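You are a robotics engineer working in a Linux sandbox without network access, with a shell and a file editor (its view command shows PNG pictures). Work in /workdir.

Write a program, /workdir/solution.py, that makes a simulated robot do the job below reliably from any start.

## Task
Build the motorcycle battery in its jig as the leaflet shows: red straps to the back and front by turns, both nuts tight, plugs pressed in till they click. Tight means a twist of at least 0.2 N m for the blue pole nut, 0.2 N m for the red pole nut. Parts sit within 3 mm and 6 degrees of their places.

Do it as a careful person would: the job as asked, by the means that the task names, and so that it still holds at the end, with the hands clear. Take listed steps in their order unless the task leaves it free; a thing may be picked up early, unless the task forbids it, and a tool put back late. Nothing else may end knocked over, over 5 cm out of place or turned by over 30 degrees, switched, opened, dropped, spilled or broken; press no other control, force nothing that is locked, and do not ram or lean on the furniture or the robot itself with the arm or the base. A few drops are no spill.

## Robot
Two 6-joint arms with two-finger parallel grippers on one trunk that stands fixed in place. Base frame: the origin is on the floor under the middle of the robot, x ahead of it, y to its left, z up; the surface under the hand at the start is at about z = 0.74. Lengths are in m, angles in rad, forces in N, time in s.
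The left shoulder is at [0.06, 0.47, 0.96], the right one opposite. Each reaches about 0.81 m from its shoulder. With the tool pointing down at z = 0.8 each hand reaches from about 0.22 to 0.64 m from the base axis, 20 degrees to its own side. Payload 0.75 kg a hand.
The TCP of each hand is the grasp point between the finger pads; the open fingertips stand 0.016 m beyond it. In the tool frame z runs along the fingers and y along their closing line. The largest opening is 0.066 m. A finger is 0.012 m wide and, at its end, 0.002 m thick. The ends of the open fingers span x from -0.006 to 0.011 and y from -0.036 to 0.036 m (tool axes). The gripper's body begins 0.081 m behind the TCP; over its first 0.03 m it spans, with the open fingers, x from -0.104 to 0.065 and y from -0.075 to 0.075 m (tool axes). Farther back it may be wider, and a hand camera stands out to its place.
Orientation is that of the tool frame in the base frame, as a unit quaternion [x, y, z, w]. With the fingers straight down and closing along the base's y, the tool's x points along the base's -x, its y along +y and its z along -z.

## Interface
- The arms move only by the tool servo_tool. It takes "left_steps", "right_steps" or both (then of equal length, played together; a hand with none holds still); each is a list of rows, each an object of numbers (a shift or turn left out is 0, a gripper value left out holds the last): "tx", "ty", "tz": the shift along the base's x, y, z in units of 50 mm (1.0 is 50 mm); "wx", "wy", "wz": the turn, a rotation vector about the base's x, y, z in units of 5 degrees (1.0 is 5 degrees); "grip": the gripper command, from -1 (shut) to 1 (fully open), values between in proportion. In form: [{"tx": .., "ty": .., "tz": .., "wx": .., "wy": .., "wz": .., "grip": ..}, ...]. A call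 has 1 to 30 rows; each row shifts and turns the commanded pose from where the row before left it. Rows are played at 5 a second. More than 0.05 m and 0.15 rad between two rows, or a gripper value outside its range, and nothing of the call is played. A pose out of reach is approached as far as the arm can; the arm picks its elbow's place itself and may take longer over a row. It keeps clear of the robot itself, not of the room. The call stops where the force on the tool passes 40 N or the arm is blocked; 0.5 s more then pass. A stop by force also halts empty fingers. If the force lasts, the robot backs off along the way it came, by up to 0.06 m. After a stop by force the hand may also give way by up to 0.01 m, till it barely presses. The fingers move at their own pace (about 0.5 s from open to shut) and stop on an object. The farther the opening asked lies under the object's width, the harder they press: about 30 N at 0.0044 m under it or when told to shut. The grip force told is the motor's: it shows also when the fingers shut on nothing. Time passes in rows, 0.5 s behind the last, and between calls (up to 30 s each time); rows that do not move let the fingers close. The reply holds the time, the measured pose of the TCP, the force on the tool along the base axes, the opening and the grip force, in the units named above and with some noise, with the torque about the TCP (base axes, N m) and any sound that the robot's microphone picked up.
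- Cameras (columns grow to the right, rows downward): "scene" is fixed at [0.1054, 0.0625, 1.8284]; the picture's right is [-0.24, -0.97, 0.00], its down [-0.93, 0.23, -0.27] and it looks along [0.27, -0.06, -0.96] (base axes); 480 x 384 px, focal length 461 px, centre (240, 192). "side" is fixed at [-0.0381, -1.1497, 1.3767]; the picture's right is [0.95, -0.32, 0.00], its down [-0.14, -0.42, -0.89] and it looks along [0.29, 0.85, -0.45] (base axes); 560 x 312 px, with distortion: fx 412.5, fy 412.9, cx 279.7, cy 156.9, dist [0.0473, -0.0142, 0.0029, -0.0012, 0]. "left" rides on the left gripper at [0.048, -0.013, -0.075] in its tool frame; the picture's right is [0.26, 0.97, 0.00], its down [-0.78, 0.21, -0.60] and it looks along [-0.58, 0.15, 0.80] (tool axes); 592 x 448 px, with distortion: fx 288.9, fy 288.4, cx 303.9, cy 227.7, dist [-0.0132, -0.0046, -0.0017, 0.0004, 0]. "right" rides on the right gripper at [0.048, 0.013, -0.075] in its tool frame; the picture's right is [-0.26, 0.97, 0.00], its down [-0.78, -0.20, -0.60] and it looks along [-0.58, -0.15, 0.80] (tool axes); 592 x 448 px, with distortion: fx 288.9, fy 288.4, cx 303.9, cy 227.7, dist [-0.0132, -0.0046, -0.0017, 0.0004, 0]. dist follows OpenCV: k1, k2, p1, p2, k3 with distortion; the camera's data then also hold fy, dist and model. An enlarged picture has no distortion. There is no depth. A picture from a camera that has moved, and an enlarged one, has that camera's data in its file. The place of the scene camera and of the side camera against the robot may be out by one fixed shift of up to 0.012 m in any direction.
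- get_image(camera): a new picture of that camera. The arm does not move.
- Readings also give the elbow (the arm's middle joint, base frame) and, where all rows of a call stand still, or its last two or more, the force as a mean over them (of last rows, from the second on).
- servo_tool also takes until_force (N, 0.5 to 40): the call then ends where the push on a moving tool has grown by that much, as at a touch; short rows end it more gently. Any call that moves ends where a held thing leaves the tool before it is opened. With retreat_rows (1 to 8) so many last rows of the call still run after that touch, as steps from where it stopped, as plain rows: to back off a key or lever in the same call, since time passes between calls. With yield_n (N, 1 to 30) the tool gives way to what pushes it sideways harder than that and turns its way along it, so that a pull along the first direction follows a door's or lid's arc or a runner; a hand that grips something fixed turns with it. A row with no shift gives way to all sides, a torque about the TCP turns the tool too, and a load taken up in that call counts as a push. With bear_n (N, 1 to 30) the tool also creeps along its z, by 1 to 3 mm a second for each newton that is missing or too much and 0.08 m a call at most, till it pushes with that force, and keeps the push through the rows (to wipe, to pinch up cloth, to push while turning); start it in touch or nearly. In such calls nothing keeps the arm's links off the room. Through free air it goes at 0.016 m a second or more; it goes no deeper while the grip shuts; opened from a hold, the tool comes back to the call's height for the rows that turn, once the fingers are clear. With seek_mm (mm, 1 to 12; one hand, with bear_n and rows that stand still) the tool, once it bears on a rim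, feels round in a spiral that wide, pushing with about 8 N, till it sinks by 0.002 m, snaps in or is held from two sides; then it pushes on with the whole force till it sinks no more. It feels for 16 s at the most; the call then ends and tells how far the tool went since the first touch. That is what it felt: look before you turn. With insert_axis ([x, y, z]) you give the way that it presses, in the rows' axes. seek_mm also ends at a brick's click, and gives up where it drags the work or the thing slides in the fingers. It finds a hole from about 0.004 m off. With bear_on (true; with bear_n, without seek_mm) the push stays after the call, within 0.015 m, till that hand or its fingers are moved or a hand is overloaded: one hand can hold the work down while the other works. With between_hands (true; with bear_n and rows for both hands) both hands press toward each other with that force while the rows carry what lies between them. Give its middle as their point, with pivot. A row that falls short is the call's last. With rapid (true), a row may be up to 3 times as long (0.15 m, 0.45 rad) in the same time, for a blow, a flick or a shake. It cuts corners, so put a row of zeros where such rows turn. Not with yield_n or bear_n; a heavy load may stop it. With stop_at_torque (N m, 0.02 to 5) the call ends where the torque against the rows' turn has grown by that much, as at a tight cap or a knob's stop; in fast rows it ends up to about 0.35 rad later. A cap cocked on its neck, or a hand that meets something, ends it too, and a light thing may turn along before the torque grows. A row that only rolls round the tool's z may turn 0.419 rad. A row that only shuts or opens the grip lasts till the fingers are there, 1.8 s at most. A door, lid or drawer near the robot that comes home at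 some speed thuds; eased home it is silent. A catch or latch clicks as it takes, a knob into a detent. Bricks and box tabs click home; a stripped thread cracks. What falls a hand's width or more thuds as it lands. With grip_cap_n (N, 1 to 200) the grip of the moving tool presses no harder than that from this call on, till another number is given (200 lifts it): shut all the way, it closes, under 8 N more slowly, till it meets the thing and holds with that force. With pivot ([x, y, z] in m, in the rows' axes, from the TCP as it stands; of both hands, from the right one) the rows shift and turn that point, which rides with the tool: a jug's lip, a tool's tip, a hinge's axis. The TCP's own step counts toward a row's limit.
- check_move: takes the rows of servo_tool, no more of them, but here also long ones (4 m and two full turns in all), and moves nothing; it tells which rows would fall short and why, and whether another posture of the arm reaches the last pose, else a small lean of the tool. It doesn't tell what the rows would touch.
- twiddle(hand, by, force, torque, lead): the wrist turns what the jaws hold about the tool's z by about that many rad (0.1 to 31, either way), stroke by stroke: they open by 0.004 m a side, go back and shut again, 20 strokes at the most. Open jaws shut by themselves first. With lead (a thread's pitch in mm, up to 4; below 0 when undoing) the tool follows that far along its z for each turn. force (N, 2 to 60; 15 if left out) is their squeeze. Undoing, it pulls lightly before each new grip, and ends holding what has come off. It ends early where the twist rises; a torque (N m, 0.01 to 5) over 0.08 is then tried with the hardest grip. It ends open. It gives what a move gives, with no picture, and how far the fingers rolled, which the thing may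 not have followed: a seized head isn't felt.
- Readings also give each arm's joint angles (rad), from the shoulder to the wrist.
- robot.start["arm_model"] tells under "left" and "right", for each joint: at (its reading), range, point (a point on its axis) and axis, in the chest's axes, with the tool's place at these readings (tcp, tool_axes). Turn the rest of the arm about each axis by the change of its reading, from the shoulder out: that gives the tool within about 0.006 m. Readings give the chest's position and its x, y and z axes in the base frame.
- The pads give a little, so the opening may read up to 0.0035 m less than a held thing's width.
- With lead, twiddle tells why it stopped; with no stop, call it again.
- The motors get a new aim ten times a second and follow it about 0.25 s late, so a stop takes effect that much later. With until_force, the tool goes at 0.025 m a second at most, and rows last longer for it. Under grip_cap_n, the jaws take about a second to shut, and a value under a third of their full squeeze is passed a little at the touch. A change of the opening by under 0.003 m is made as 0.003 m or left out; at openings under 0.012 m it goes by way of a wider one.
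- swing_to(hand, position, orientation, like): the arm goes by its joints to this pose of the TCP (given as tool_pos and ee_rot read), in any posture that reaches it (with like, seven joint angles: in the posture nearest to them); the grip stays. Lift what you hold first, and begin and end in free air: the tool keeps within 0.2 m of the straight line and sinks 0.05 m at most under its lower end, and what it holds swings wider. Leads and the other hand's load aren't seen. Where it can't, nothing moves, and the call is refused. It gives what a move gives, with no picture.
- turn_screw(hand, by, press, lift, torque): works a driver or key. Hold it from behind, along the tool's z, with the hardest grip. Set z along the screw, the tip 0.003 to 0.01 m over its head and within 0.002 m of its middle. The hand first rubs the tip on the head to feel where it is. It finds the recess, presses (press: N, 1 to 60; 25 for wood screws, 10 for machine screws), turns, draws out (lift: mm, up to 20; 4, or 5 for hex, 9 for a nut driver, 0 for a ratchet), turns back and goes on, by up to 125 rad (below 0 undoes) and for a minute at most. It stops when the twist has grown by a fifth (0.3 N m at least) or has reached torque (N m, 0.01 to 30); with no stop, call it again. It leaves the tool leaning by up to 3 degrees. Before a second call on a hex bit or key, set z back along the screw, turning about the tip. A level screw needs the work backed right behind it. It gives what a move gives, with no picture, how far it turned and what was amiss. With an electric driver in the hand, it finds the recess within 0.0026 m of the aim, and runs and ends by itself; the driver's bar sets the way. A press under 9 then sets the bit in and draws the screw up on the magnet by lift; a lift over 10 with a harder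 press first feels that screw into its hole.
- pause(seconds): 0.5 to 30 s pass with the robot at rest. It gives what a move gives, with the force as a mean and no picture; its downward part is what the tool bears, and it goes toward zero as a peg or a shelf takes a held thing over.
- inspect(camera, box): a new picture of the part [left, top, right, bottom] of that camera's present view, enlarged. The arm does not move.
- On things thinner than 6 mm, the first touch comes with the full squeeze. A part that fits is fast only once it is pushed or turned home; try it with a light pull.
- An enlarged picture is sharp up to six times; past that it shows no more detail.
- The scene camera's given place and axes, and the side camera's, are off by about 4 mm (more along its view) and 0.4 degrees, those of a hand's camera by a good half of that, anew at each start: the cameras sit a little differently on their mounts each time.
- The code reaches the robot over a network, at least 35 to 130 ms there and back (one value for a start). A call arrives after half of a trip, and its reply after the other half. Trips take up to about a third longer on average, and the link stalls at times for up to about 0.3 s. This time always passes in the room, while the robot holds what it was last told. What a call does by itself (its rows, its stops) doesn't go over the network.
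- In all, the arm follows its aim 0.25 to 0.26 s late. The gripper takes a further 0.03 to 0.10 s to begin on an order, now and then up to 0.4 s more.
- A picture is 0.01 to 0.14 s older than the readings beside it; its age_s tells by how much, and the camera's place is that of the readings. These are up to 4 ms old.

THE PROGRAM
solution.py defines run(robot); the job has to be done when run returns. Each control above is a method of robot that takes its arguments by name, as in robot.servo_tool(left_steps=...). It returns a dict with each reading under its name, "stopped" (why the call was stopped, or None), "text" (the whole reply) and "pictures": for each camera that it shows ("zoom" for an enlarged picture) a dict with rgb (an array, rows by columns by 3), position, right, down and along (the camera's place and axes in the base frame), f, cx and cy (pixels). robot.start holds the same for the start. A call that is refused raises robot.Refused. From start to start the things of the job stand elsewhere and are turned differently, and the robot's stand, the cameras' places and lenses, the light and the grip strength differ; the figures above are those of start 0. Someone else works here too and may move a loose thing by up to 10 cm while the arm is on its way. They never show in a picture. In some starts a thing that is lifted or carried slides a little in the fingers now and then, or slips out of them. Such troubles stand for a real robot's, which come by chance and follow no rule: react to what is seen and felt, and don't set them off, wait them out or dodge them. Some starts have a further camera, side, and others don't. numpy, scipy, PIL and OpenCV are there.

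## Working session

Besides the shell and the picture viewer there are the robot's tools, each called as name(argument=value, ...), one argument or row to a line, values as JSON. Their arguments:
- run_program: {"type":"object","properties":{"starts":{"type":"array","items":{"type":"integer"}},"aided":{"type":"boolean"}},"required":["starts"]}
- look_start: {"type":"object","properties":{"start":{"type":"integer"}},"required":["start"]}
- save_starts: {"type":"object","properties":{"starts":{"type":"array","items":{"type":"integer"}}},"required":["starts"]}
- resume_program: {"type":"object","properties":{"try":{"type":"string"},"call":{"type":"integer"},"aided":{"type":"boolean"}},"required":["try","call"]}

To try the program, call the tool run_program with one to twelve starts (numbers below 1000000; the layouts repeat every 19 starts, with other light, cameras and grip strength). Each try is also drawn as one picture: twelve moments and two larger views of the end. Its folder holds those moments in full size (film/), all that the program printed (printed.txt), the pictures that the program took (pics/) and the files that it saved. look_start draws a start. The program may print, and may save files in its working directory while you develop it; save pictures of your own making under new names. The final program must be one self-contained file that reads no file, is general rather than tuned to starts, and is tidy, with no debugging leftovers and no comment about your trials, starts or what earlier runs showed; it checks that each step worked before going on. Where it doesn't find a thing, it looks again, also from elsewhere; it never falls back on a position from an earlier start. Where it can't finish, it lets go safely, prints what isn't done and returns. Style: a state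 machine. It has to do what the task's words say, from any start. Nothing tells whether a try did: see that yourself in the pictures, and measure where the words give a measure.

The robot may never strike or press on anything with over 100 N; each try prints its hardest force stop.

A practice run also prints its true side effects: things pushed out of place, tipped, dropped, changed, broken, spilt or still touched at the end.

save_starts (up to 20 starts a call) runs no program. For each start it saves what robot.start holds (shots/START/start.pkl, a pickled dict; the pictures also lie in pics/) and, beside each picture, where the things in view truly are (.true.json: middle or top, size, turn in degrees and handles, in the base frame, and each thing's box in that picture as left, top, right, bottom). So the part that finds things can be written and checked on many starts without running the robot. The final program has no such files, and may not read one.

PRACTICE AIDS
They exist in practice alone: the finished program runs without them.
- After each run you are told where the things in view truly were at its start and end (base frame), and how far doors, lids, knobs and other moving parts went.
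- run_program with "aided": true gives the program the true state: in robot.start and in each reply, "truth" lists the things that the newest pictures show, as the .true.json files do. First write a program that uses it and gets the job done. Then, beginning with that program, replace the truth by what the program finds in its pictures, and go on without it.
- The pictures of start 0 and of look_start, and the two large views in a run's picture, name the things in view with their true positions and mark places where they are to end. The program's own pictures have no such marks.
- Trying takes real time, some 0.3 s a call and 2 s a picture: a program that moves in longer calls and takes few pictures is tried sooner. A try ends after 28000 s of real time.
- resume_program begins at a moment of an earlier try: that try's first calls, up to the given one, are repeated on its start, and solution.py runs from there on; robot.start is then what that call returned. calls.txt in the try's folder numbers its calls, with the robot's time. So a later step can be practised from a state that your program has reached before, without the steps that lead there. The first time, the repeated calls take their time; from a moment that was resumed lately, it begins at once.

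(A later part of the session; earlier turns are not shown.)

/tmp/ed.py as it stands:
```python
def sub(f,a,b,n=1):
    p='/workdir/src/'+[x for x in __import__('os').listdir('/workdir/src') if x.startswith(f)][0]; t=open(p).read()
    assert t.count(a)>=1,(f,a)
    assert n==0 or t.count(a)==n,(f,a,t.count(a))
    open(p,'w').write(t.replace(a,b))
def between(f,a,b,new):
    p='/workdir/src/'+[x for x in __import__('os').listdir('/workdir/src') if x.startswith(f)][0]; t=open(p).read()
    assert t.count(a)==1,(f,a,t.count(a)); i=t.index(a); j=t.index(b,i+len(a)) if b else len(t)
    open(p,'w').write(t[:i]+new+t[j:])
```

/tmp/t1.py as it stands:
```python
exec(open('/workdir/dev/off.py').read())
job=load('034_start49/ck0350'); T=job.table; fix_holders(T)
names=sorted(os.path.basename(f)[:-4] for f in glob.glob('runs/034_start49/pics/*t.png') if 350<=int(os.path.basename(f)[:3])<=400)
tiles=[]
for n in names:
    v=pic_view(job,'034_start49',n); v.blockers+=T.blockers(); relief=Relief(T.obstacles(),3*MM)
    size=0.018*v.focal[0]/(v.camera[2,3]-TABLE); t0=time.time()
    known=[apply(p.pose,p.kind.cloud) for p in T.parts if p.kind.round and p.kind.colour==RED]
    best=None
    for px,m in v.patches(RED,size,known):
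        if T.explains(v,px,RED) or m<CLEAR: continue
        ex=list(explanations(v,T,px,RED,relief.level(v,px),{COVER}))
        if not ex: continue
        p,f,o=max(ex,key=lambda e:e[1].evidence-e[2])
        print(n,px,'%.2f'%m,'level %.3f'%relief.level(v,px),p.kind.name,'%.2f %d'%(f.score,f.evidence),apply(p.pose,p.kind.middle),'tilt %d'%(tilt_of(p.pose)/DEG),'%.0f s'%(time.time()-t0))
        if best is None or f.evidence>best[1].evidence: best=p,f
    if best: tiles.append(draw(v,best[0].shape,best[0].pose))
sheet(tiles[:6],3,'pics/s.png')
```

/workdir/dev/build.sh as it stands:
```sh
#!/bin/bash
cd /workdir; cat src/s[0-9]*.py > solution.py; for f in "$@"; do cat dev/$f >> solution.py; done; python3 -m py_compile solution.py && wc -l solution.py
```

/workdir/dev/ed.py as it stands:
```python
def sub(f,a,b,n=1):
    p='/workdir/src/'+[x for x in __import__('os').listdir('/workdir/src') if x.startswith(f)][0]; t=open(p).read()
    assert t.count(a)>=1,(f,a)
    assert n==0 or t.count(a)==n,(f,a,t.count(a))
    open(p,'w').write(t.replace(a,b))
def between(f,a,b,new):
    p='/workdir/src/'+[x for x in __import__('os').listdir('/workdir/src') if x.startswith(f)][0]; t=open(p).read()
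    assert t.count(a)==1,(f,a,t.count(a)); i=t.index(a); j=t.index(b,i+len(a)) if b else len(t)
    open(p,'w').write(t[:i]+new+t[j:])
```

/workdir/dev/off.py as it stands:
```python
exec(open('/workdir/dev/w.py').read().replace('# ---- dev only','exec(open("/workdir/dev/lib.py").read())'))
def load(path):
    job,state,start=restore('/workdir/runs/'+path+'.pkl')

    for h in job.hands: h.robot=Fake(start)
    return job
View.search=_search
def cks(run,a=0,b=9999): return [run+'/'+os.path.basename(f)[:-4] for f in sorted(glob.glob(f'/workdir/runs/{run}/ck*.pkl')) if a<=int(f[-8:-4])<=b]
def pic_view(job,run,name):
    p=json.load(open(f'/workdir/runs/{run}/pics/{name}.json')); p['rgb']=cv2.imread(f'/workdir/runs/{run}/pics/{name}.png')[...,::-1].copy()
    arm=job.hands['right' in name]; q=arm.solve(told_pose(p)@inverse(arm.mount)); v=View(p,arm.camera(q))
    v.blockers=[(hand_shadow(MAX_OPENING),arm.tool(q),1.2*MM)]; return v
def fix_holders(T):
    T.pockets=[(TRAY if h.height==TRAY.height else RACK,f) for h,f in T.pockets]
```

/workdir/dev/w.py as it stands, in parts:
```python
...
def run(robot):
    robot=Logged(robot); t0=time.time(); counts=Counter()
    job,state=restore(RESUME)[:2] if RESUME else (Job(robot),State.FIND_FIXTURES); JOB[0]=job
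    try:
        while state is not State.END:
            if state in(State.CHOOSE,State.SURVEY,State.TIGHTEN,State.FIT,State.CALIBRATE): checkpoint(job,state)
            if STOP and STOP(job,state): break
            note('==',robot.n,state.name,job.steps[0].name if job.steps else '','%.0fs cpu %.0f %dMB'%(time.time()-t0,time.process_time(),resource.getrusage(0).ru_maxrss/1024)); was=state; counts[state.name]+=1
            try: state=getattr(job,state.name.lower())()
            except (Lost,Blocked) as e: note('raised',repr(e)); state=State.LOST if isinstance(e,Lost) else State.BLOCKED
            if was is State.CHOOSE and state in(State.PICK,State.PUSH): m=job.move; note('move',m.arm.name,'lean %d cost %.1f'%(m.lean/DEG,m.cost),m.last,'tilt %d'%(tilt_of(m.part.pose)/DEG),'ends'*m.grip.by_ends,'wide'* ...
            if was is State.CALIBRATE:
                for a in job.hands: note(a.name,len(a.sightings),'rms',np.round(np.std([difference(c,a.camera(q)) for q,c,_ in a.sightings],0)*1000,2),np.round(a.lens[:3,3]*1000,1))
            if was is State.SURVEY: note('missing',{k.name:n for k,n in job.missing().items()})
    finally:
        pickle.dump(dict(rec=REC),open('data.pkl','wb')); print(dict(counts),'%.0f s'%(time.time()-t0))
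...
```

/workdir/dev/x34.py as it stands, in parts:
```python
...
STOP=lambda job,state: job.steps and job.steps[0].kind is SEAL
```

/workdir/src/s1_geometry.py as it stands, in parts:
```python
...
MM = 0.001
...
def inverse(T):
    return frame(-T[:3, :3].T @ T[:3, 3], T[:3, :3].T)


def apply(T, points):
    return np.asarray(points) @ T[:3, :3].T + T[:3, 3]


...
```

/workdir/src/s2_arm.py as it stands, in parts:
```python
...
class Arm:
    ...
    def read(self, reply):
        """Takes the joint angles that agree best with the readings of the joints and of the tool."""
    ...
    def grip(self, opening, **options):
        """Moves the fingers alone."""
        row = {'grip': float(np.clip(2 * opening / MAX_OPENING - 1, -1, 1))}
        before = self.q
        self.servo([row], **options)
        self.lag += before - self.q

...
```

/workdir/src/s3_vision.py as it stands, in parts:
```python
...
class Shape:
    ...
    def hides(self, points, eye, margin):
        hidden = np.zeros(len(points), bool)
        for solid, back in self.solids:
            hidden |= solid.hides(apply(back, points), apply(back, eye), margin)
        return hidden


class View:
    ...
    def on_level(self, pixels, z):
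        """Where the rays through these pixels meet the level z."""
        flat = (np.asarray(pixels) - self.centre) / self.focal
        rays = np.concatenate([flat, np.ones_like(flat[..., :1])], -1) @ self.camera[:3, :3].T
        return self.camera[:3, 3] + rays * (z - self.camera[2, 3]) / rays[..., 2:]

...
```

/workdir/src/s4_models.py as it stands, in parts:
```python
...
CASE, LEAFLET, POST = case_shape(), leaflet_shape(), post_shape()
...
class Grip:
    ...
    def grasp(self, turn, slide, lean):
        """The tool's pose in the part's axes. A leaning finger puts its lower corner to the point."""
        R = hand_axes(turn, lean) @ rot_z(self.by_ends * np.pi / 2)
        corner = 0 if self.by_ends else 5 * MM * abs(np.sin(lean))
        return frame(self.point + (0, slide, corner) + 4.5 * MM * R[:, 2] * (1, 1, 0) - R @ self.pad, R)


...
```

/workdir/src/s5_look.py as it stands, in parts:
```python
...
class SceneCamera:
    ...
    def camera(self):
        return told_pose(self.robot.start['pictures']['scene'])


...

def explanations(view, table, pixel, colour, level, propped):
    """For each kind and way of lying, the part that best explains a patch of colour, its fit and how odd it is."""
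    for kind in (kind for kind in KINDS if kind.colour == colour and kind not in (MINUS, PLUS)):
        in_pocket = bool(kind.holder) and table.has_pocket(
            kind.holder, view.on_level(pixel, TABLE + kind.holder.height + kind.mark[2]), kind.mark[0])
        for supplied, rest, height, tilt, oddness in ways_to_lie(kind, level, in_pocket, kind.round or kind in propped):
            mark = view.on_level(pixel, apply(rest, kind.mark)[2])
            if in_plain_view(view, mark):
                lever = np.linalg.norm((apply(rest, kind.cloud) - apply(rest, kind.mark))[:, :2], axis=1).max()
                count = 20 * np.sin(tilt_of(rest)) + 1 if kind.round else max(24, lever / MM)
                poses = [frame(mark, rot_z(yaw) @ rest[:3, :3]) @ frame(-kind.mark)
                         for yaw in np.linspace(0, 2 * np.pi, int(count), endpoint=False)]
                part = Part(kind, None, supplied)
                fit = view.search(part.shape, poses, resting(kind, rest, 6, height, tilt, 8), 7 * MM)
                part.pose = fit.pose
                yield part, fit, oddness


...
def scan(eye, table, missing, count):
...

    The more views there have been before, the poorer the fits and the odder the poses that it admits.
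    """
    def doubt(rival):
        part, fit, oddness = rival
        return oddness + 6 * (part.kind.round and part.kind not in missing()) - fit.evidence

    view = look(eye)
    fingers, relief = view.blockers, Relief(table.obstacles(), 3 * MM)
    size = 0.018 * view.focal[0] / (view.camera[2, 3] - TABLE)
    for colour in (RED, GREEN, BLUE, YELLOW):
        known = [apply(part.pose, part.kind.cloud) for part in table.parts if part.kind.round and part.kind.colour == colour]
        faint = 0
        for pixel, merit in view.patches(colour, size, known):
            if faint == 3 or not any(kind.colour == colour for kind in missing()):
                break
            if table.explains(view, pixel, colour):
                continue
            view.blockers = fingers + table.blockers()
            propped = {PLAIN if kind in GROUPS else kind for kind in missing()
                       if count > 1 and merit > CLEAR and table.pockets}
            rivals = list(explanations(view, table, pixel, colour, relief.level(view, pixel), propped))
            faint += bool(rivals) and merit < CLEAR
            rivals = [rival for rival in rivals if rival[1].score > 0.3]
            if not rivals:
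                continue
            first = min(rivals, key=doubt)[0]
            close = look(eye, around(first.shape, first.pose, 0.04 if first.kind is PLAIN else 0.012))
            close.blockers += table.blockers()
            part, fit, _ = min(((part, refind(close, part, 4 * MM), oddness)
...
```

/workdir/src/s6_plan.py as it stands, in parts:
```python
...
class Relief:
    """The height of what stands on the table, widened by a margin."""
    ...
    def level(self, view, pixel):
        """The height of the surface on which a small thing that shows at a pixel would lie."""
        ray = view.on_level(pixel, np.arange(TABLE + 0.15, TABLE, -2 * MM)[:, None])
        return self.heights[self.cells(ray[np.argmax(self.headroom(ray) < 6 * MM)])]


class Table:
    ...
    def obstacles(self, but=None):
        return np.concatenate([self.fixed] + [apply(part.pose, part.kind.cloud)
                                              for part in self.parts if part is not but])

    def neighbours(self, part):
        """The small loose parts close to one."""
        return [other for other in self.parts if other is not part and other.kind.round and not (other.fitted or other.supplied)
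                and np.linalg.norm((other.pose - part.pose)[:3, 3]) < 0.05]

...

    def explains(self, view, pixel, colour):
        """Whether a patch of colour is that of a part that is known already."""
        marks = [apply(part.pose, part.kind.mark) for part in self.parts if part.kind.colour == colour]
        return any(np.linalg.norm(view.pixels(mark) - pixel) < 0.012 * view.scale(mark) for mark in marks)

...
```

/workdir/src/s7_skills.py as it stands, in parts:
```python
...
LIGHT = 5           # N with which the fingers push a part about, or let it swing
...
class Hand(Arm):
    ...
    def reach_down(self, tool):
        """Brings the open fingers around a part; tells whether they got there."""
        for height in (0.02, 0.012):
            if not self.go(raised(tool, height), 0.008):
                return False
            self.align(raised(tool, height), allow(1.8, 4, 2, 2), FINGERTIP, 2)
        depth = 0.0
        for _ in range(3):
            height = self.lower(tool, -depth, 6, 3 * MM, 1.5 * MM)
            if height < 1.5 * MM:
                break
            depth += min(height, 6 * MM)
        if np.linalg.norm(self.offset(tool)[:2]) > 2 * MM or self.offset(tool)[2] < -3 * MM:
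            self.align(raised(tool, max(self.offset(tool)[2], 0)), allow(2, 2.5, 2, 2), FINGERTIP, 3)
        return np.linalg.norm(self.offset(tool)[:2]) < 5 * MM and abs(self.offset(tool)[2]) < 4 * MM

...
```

View /workdir/pics/s.png

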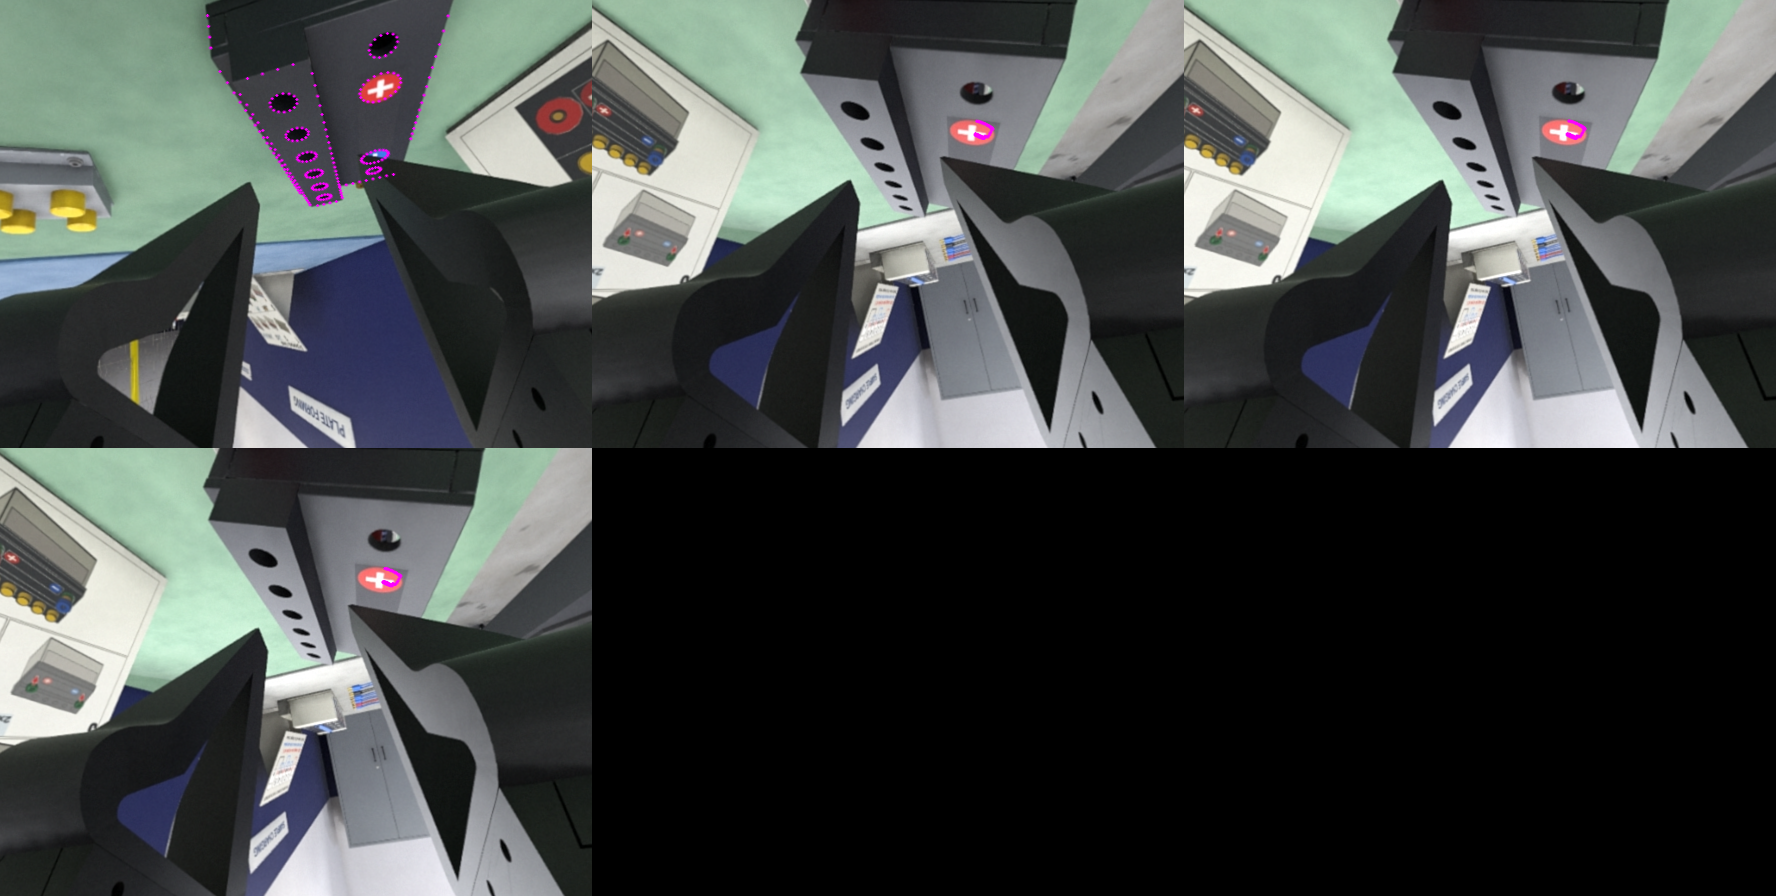

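```bash
cd /workdir; sed -i 's/350<=int(os.path.basename(f)\[:3\])<=400/403<=int(os.path.basename(f)[:3])<=440/' /tmp/t1.py; python3 /tmp/t1.py
```

```text
404_left [364  16] 0.17 level 0.848 cover 0.85 94 [0.4673 0.0786 0.8813] tilt 25 34 s
404_left [134  12] 0.17 level 0.801 red nut 0.52 19 [0.673  0.0622 0.8131] tilt 89 60 s
404_left [38 41] 0.05 level 0.859 cover 0.68 17 [0.6713 0.0838 0.9016] tilt 45 89 s
404_left [25 89] 0.05 level 0.874 cover 0.70 22 [0.6613 0.1859 0.9164] tilt 42 116 s
414_right [326 364] 0.17 level 0.770 cover 0.44 41 [ 0.611  -0.1778  0.8358] tilt 92 76 s
414_right [444 303] 0.08 level 0.795 red nut 0.50 27 [0.6713 0.0462 0.8097] tilt 71 131 s
414_right [417 404] 0.08 level 0.871 red nut 0.49 24 [ 0.709  -0.0962  0.8804] tilt 33 168 s
420_left [160  62] 0.18 level 0.858 cover 0.81 105 [0.4663 0.0796 0.883 ] tilt 25 37 s
420_left [167  80] 0.18 level 0.857 cover 0.81 105 [0.4663 0.0796 0.883 ] tilt 25 75 s
426_right [562  67] 0.07 level 0.871 cover 0.79 32 [ 0.6577 -0.1922  0.934 ] tilt 47 30 s
426_right [564  75] 0.07 level 0.871 red nut 0.41 14 [ 0.724  -0.1655  0.8833] tilt 89 62 s
426_right [568  92] 0.06 level 0.865 red nut 0.55 34 [ 0.7227 -0.179   0.8749] tilt 43 92 s
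426_right [557 102] 0.06 level 0.859 red nut 0.48 21 [ 0.718  -0.1875  0.871 ] tilt 74 123 s
432_right [411  34] 0.17 level 0.770 red nut 0.56 34 [ 0.6751 -0.1801  0.7824] tilt 89 64 s
```

View /workdir/pics/s.png

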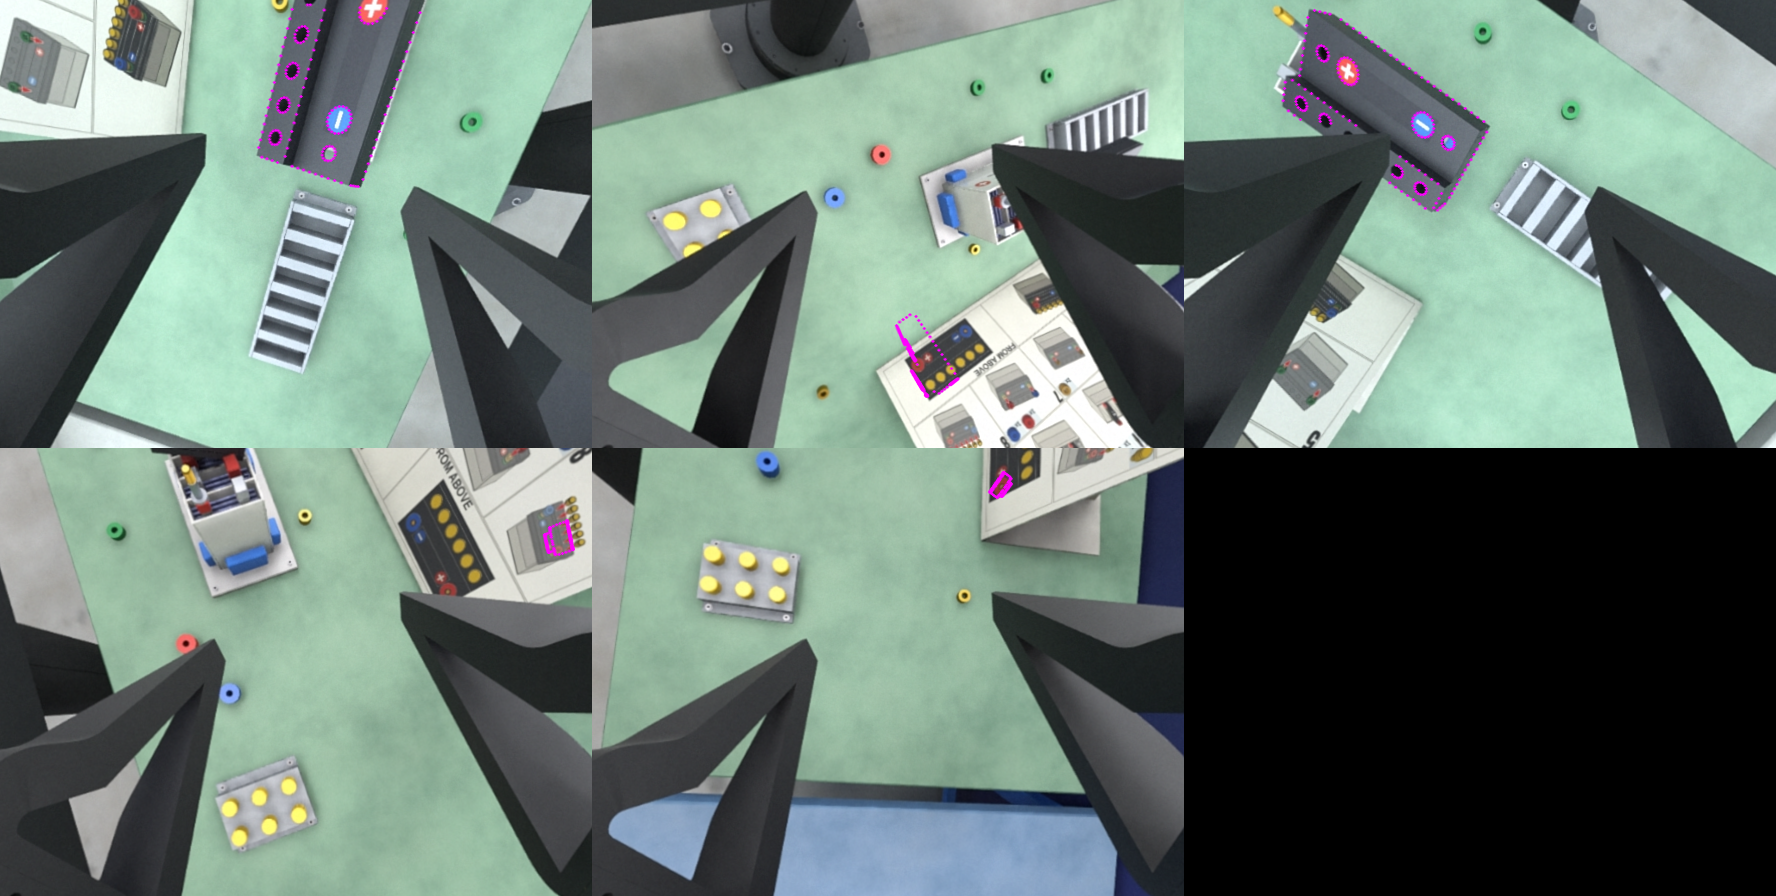

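```bash
cd /workdir; cat > /tmp/e3.py <<'EOF'
exec(open('/workdir/dev/ed.py').read())
sub('s6',"""    def neighbours(self, part):
""","""    def ledges(self):
        \"\"\"The relief of all that a part can come to lie on, which the sloping leaflet is not.\"\"\"
        points = self.obstacles()
        return Relief(points[apply(inverse(self.leaflet), points)[:, 0] < -MM], 3 * MM)

    def neighbours(self, part):
""")
sub('s5',"fingers, relief = view.blockers, Relief(table.obstacles(), 3 * MM)","fingers, relief = view.blockers, table.ledges()")
EOF
python3 /tmp/e3.py; sed -i 's/relief=Relief(T.obstacles(),3\*MM)/relief=T.ledges()/' /tmp/t1.py; python3 /tmp/t1.py; cat dev/show.sh; source dev/show.sh; show 034_start46 325 345 | cut -c1-220
```

```text
404_left [364  16] 0.17 level 0.848 cover 0.85 94 [0.4673 0.0786 0.8813] tilt 25 32 s
404_left [134  12] 0.17 level 0.740 cover 0.72 12 [0.6592 0.0385 0.8205] tilt 69 44 s
414_right [326 364] 0.17 level 0.740 cover 0.44 32 [ 0.647  -0.1718  0.8082] tilt 91 30 s
414_right [444 303] 0.08 level 0.740 cover 0.65 11 [0.6611 0.0203 0.8026] tilt 47 48 s
420_left [160  62] 0.18 level 0.858 cover 0.81 105 [0.4663 0.0796 0.883 ] tilt 25 35 s
420_left [167  80] 0.18 level 0.857 cover 0.81 105 [0.4663 0.0796 0.883 ] tilt 25 70 s
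426_right [557 102] 0.06 level 0.740 cover 0.48 3 [ 0.7282 -0.1754  0.8231] tilt 86 1 s
432_right [411  34] 0.17 level 0.740 cover 0.55 18 [ 0.6868 -0.2107  0.8227] tilt 69 26 s
show () 
{ 
    awk -v a=$2 -v b=$3 '$1+0>=a && $1+0<=b && $1!="#"' runs/$1/log.txt | sed 's/| q\[.*//; s/, /,/g' | cut -c1-200
}
notes () 
{ 
    grep '^#' runs/$1/log.txt | grep -v ' scan \|sight_case\|find_fingers' | awk -v a=$2 -v b=$3 '$2=="=="{on=($3>=a && $3<=b)} on' | sed 's/  */ /g; s/^# //' | cut -c1-150
}
326 762 l  16x[-178.4,388.5,77.2,4.1,9.1,45.5] | [247.7,418.7,1034.7] F[2.3,-0.1,0.5] T-0.04 o65.9 |  
327 763 r  g0.87 | [250.2,-422.6,1029.7] F[0.7,-0.1,0.6] T-0.01 o61.2 |  
328 767 r  16x[201.5,394.8,-90.1,12.2,-11.0,80.5] | [450.2,-29.3,933.9] F[-3.9,-3.3,0.1] T-0.01 o61.2 |  
329 769 r  8x[2.3,-2.1,-140.3,-0.2,0.2,0.3] | [451.3,-33.1,796.7] F[-1.1,-2.6,0.2] T0.03 o61.2 |  
331 771 r  4x[3.2,0.8,-19.2,-0.8,-0.1,0.6] | [452.4,-34.0,774.9] F[-3.6,-3.0,0.9] T-0.01 o61.2 |  
332 772 r  2x[1.3,2.8,-5.2,0.4,0.1,-0.3] | [453.9,-32.3,770.1] F[-2.7,-2.4,0.6] T-0.01 o61.2 |  
333 774 r until_f=6 5x[-3.2,-2.2,-16.0,-0.3,0.6,0.2] | [453.4,-31.0,762.0] F[1.1,1.5,0.6] T0.0 o61.2 | stopped in row 5: force 
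334 775 r until_f=7 2x[-2.8,-4.5,-13.9,-1.1,0.6,0.1] | [451.6,-32.9,762.2] F[0.0,-0.4,4.7] T0.02 o61.2 |  
335 776 r until_f=6 4x[2.4,3.7,-0.5,0.7,-0.4,0.0] | [452.4,-32.3,761.6] F[-1.0,-2.0,6.4] T-0.13 o60.8 | stopped in row 4: force 
336 778 r until_f=7 4x[1.0,0.2,-14.0,0.0,-0.3,-0.0] | [452.6,-32.0,761.3] F[-3.6,-3.9,7.6] T-0.18 o60.8 | stopped in row 4: force 
337 780 r until_f=8 3x[-1.0,-4.3,-17.9,-0.4,0.7,-0.2] | [453.5,-31.1,761.0] F[-4.4,-2.9,7.3] T-0.13 o60.8 | stopped in row 3: force 
338 782 r until_f=6 5x[-0.3,-0.8,-17.5,-0.5,0.2,0.5] | [454.4,-31.5,760.1] F[0.0,0.4,3.2] T0.05 o61.2 | stopped in row 5: force 
339 783 r until_f=7 4x[0.2,-2.0,-16.5,-0.1,0.6,-0.5] | [454.7,-31.2,759.9] F[-1.4,-1.2,5.6] T-0.08 o61.2 | stopped in row 4: force 
340 784 r  2x[-2.7,-3.5,-2.9,-0.9,0.5,0.4] | [453.3,-32.8,760.3] F[1.8,1.9,3.2] T0.07 o61.6 |  
341 790 r grip_ca=5 g-1.00 | [454.1,-34.3,760.7] F[1.9,1.2,2.6] T0.03 o56.5 |  
342 791 r grip_ca=5 g-1.00 | [454.1,-34.3,760.8] F[1.5,0.8,1.8] T0.01 o56.5 |  
343 792 r grip_ca=5 g-1.00 | [454.1,-34.3,760.8] F[1.4,1.8,1.1] T0.0 o56.5 |  
344 792 r  g0.87 | [453.4,-34.3,760.3] F[1.1,1.9,3.2] T-0.01 o61.2 |  
345 794 r  6x[2.3,1.3,50.6,0.5,-0.7,-0.5] | [450.9,-37.7,793.1] F[1.8,1.7,-1.3] T-0.01 o61.6 |  
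```

```bash
cd /workdir; cat > /tmp/e4.py <<'EOF'
exec(open('/workdir/dev/ed.py').read())
sub('s6',"""    def explains(self, view, pixel, colour):
        \"\"\"Whether a patch of colour is that of a part that is known already.\"\"\"
""","""    def explains(self, view, pixel, colour, level):
        \"\"\"Whether a patch of colour, seen over a level, is printed on the leaflet or belongs to a known part.\"\"\"
        end, eye = apply(inverse(self.leaflet), [view.on_level(pixel, level), view.camera[:3, 3]])
        if LEAFLET.hides(end[None], eye, 0)[0]:
            return True
""")
sub('s5',"""            if table.explains(view, pixel, colour):
""","""            level = relief.level(view, pixel)
            if table.explains(view, pixel, colour, level):
""")
sub('s5',"explanations(view, table, pixel, colour, relief.level(view, pixel), propped)","explanations(view, table, pixel, colour, level, propped)")
sub('s4',"corner = 0 if self.by_ends else 5 * MM * abs(np.sin(lean))","corner = (0 if self.by_ends else 7 if self.swings else 5) * MM * abs(np.sin(lean))")
sub('s7',"""        for _ in range(3):
            self.grip(0, grip_cap_n=LIGHT)
            if self.opening < width + 3 * MM:
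                break
        if squeeze > LIGHT:
""","""        for force in (LIGHT, LIGHT, LIGHT, 2.5 * LIGHT):
            self.grip(0, grip_cap_n=force)
            if self.opening < width + 3 * MM:
                break
        if force != squeeze:
""")
EOF
python3 /tmp/e4.py; sed -i 's/T.explains(v,px,RED)/T.explains(v,px,RED,relief.level(v,px))/' /tmp/t1.py; python3 /tmp/t1.py
python3 - <<'EOF'
import re
p='/workdir/dev/w.py'; t=open(p).read()
t=t.replace("            if STOP and STOP(job,state): break\n","            if STOP and STOP(job,state): break\n            if time.time()-t0>3300: print('DEV TIME LIMIT'); break\n")
open(p,'w').write(t)
EOF
dev/build.sh w.py; cat dev/sum.py
```

```text
404_left [364  16] 0.17 level 0.848 cover 0.85 94 [0.4673 0.0786 0.8813] tilt 25 34 s
420_left [160  62] 0.18 level 0.858 cover 0.81 105 [0.4663 0.0796 0.883 ] tilt 25 35 s
420_left [167  80] 0.18 level 0.857 cover 0.81 105 [0.4663 0.0796 0.883 ] tilt 25 72 s
2347 solution.py
"""one line per troubled step of some runs"""
import sys,re,glob
AB={'the part had to be pushed from where it lay':'PUSH','the part slipped from the fingers over its seat':'slipseat','the part slipped from the fingers':'slip','the part is not where it was':'gone','the fingers missed the part':'MISS','the part needs another hold':'rehold','no way to move the part':'NOWAY','no such part is in sight':'NOSIGHT','the hand did not get there':'BLOCK','the part is not home':'nothome','the part is not at its seat':'notseat','the part does not go in':'NOTIN','the part has slid too far in the fingers':'slid'}
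for d in sorted(sum((glob.glob('/workdir/runs/'+a+'*') for a in sys.argv[1:]),[])):
    print(d[14:]); cur=None; ev=[]; n0=0
    def flush():
        if any(not e.startswith('>') for e in ev): print('  %s %s: %s'%(n0,cur,' '.join(ev)))
    for l in open(d+'/log.txt'):
        w=l.split()
        if w[0]!='#': continue
        if w[1]=='==':
            name=' '.join(w[4:-4]); n=w[2]
            if name!=cur: flush(); cur,ev,n0=name,[],n
        elif w[1]=='SETBACK': t=' '.join(w[2:]); ev.append(AB.get(t,t))
        elif w[1]=='DROP': ev.append('D')
        elif w[1]=='SKIP': ev.append('***SKIP***')
        elif w[1]=='lost' and ev and 'tilt' in l: m=re.search(r'\[(.*)\] tilt (\d+)',l); ev.append('(%s t%s)'%(','.join('%d'%round(float(x)*1000) for x in m[1].split()),m[2]))
        elif w[1]=='move' and ev: m=re.search(r'(True|False) tilt (\d+)',l); ev.append('>%s:%s%s%s%s'%(n,m[2],'e'*('ends' in l),'w'*('wide' in l),'' if m[1]=='True' else 'r'))
        elif w[1]=='move': ev.append('>')
    flush()
```

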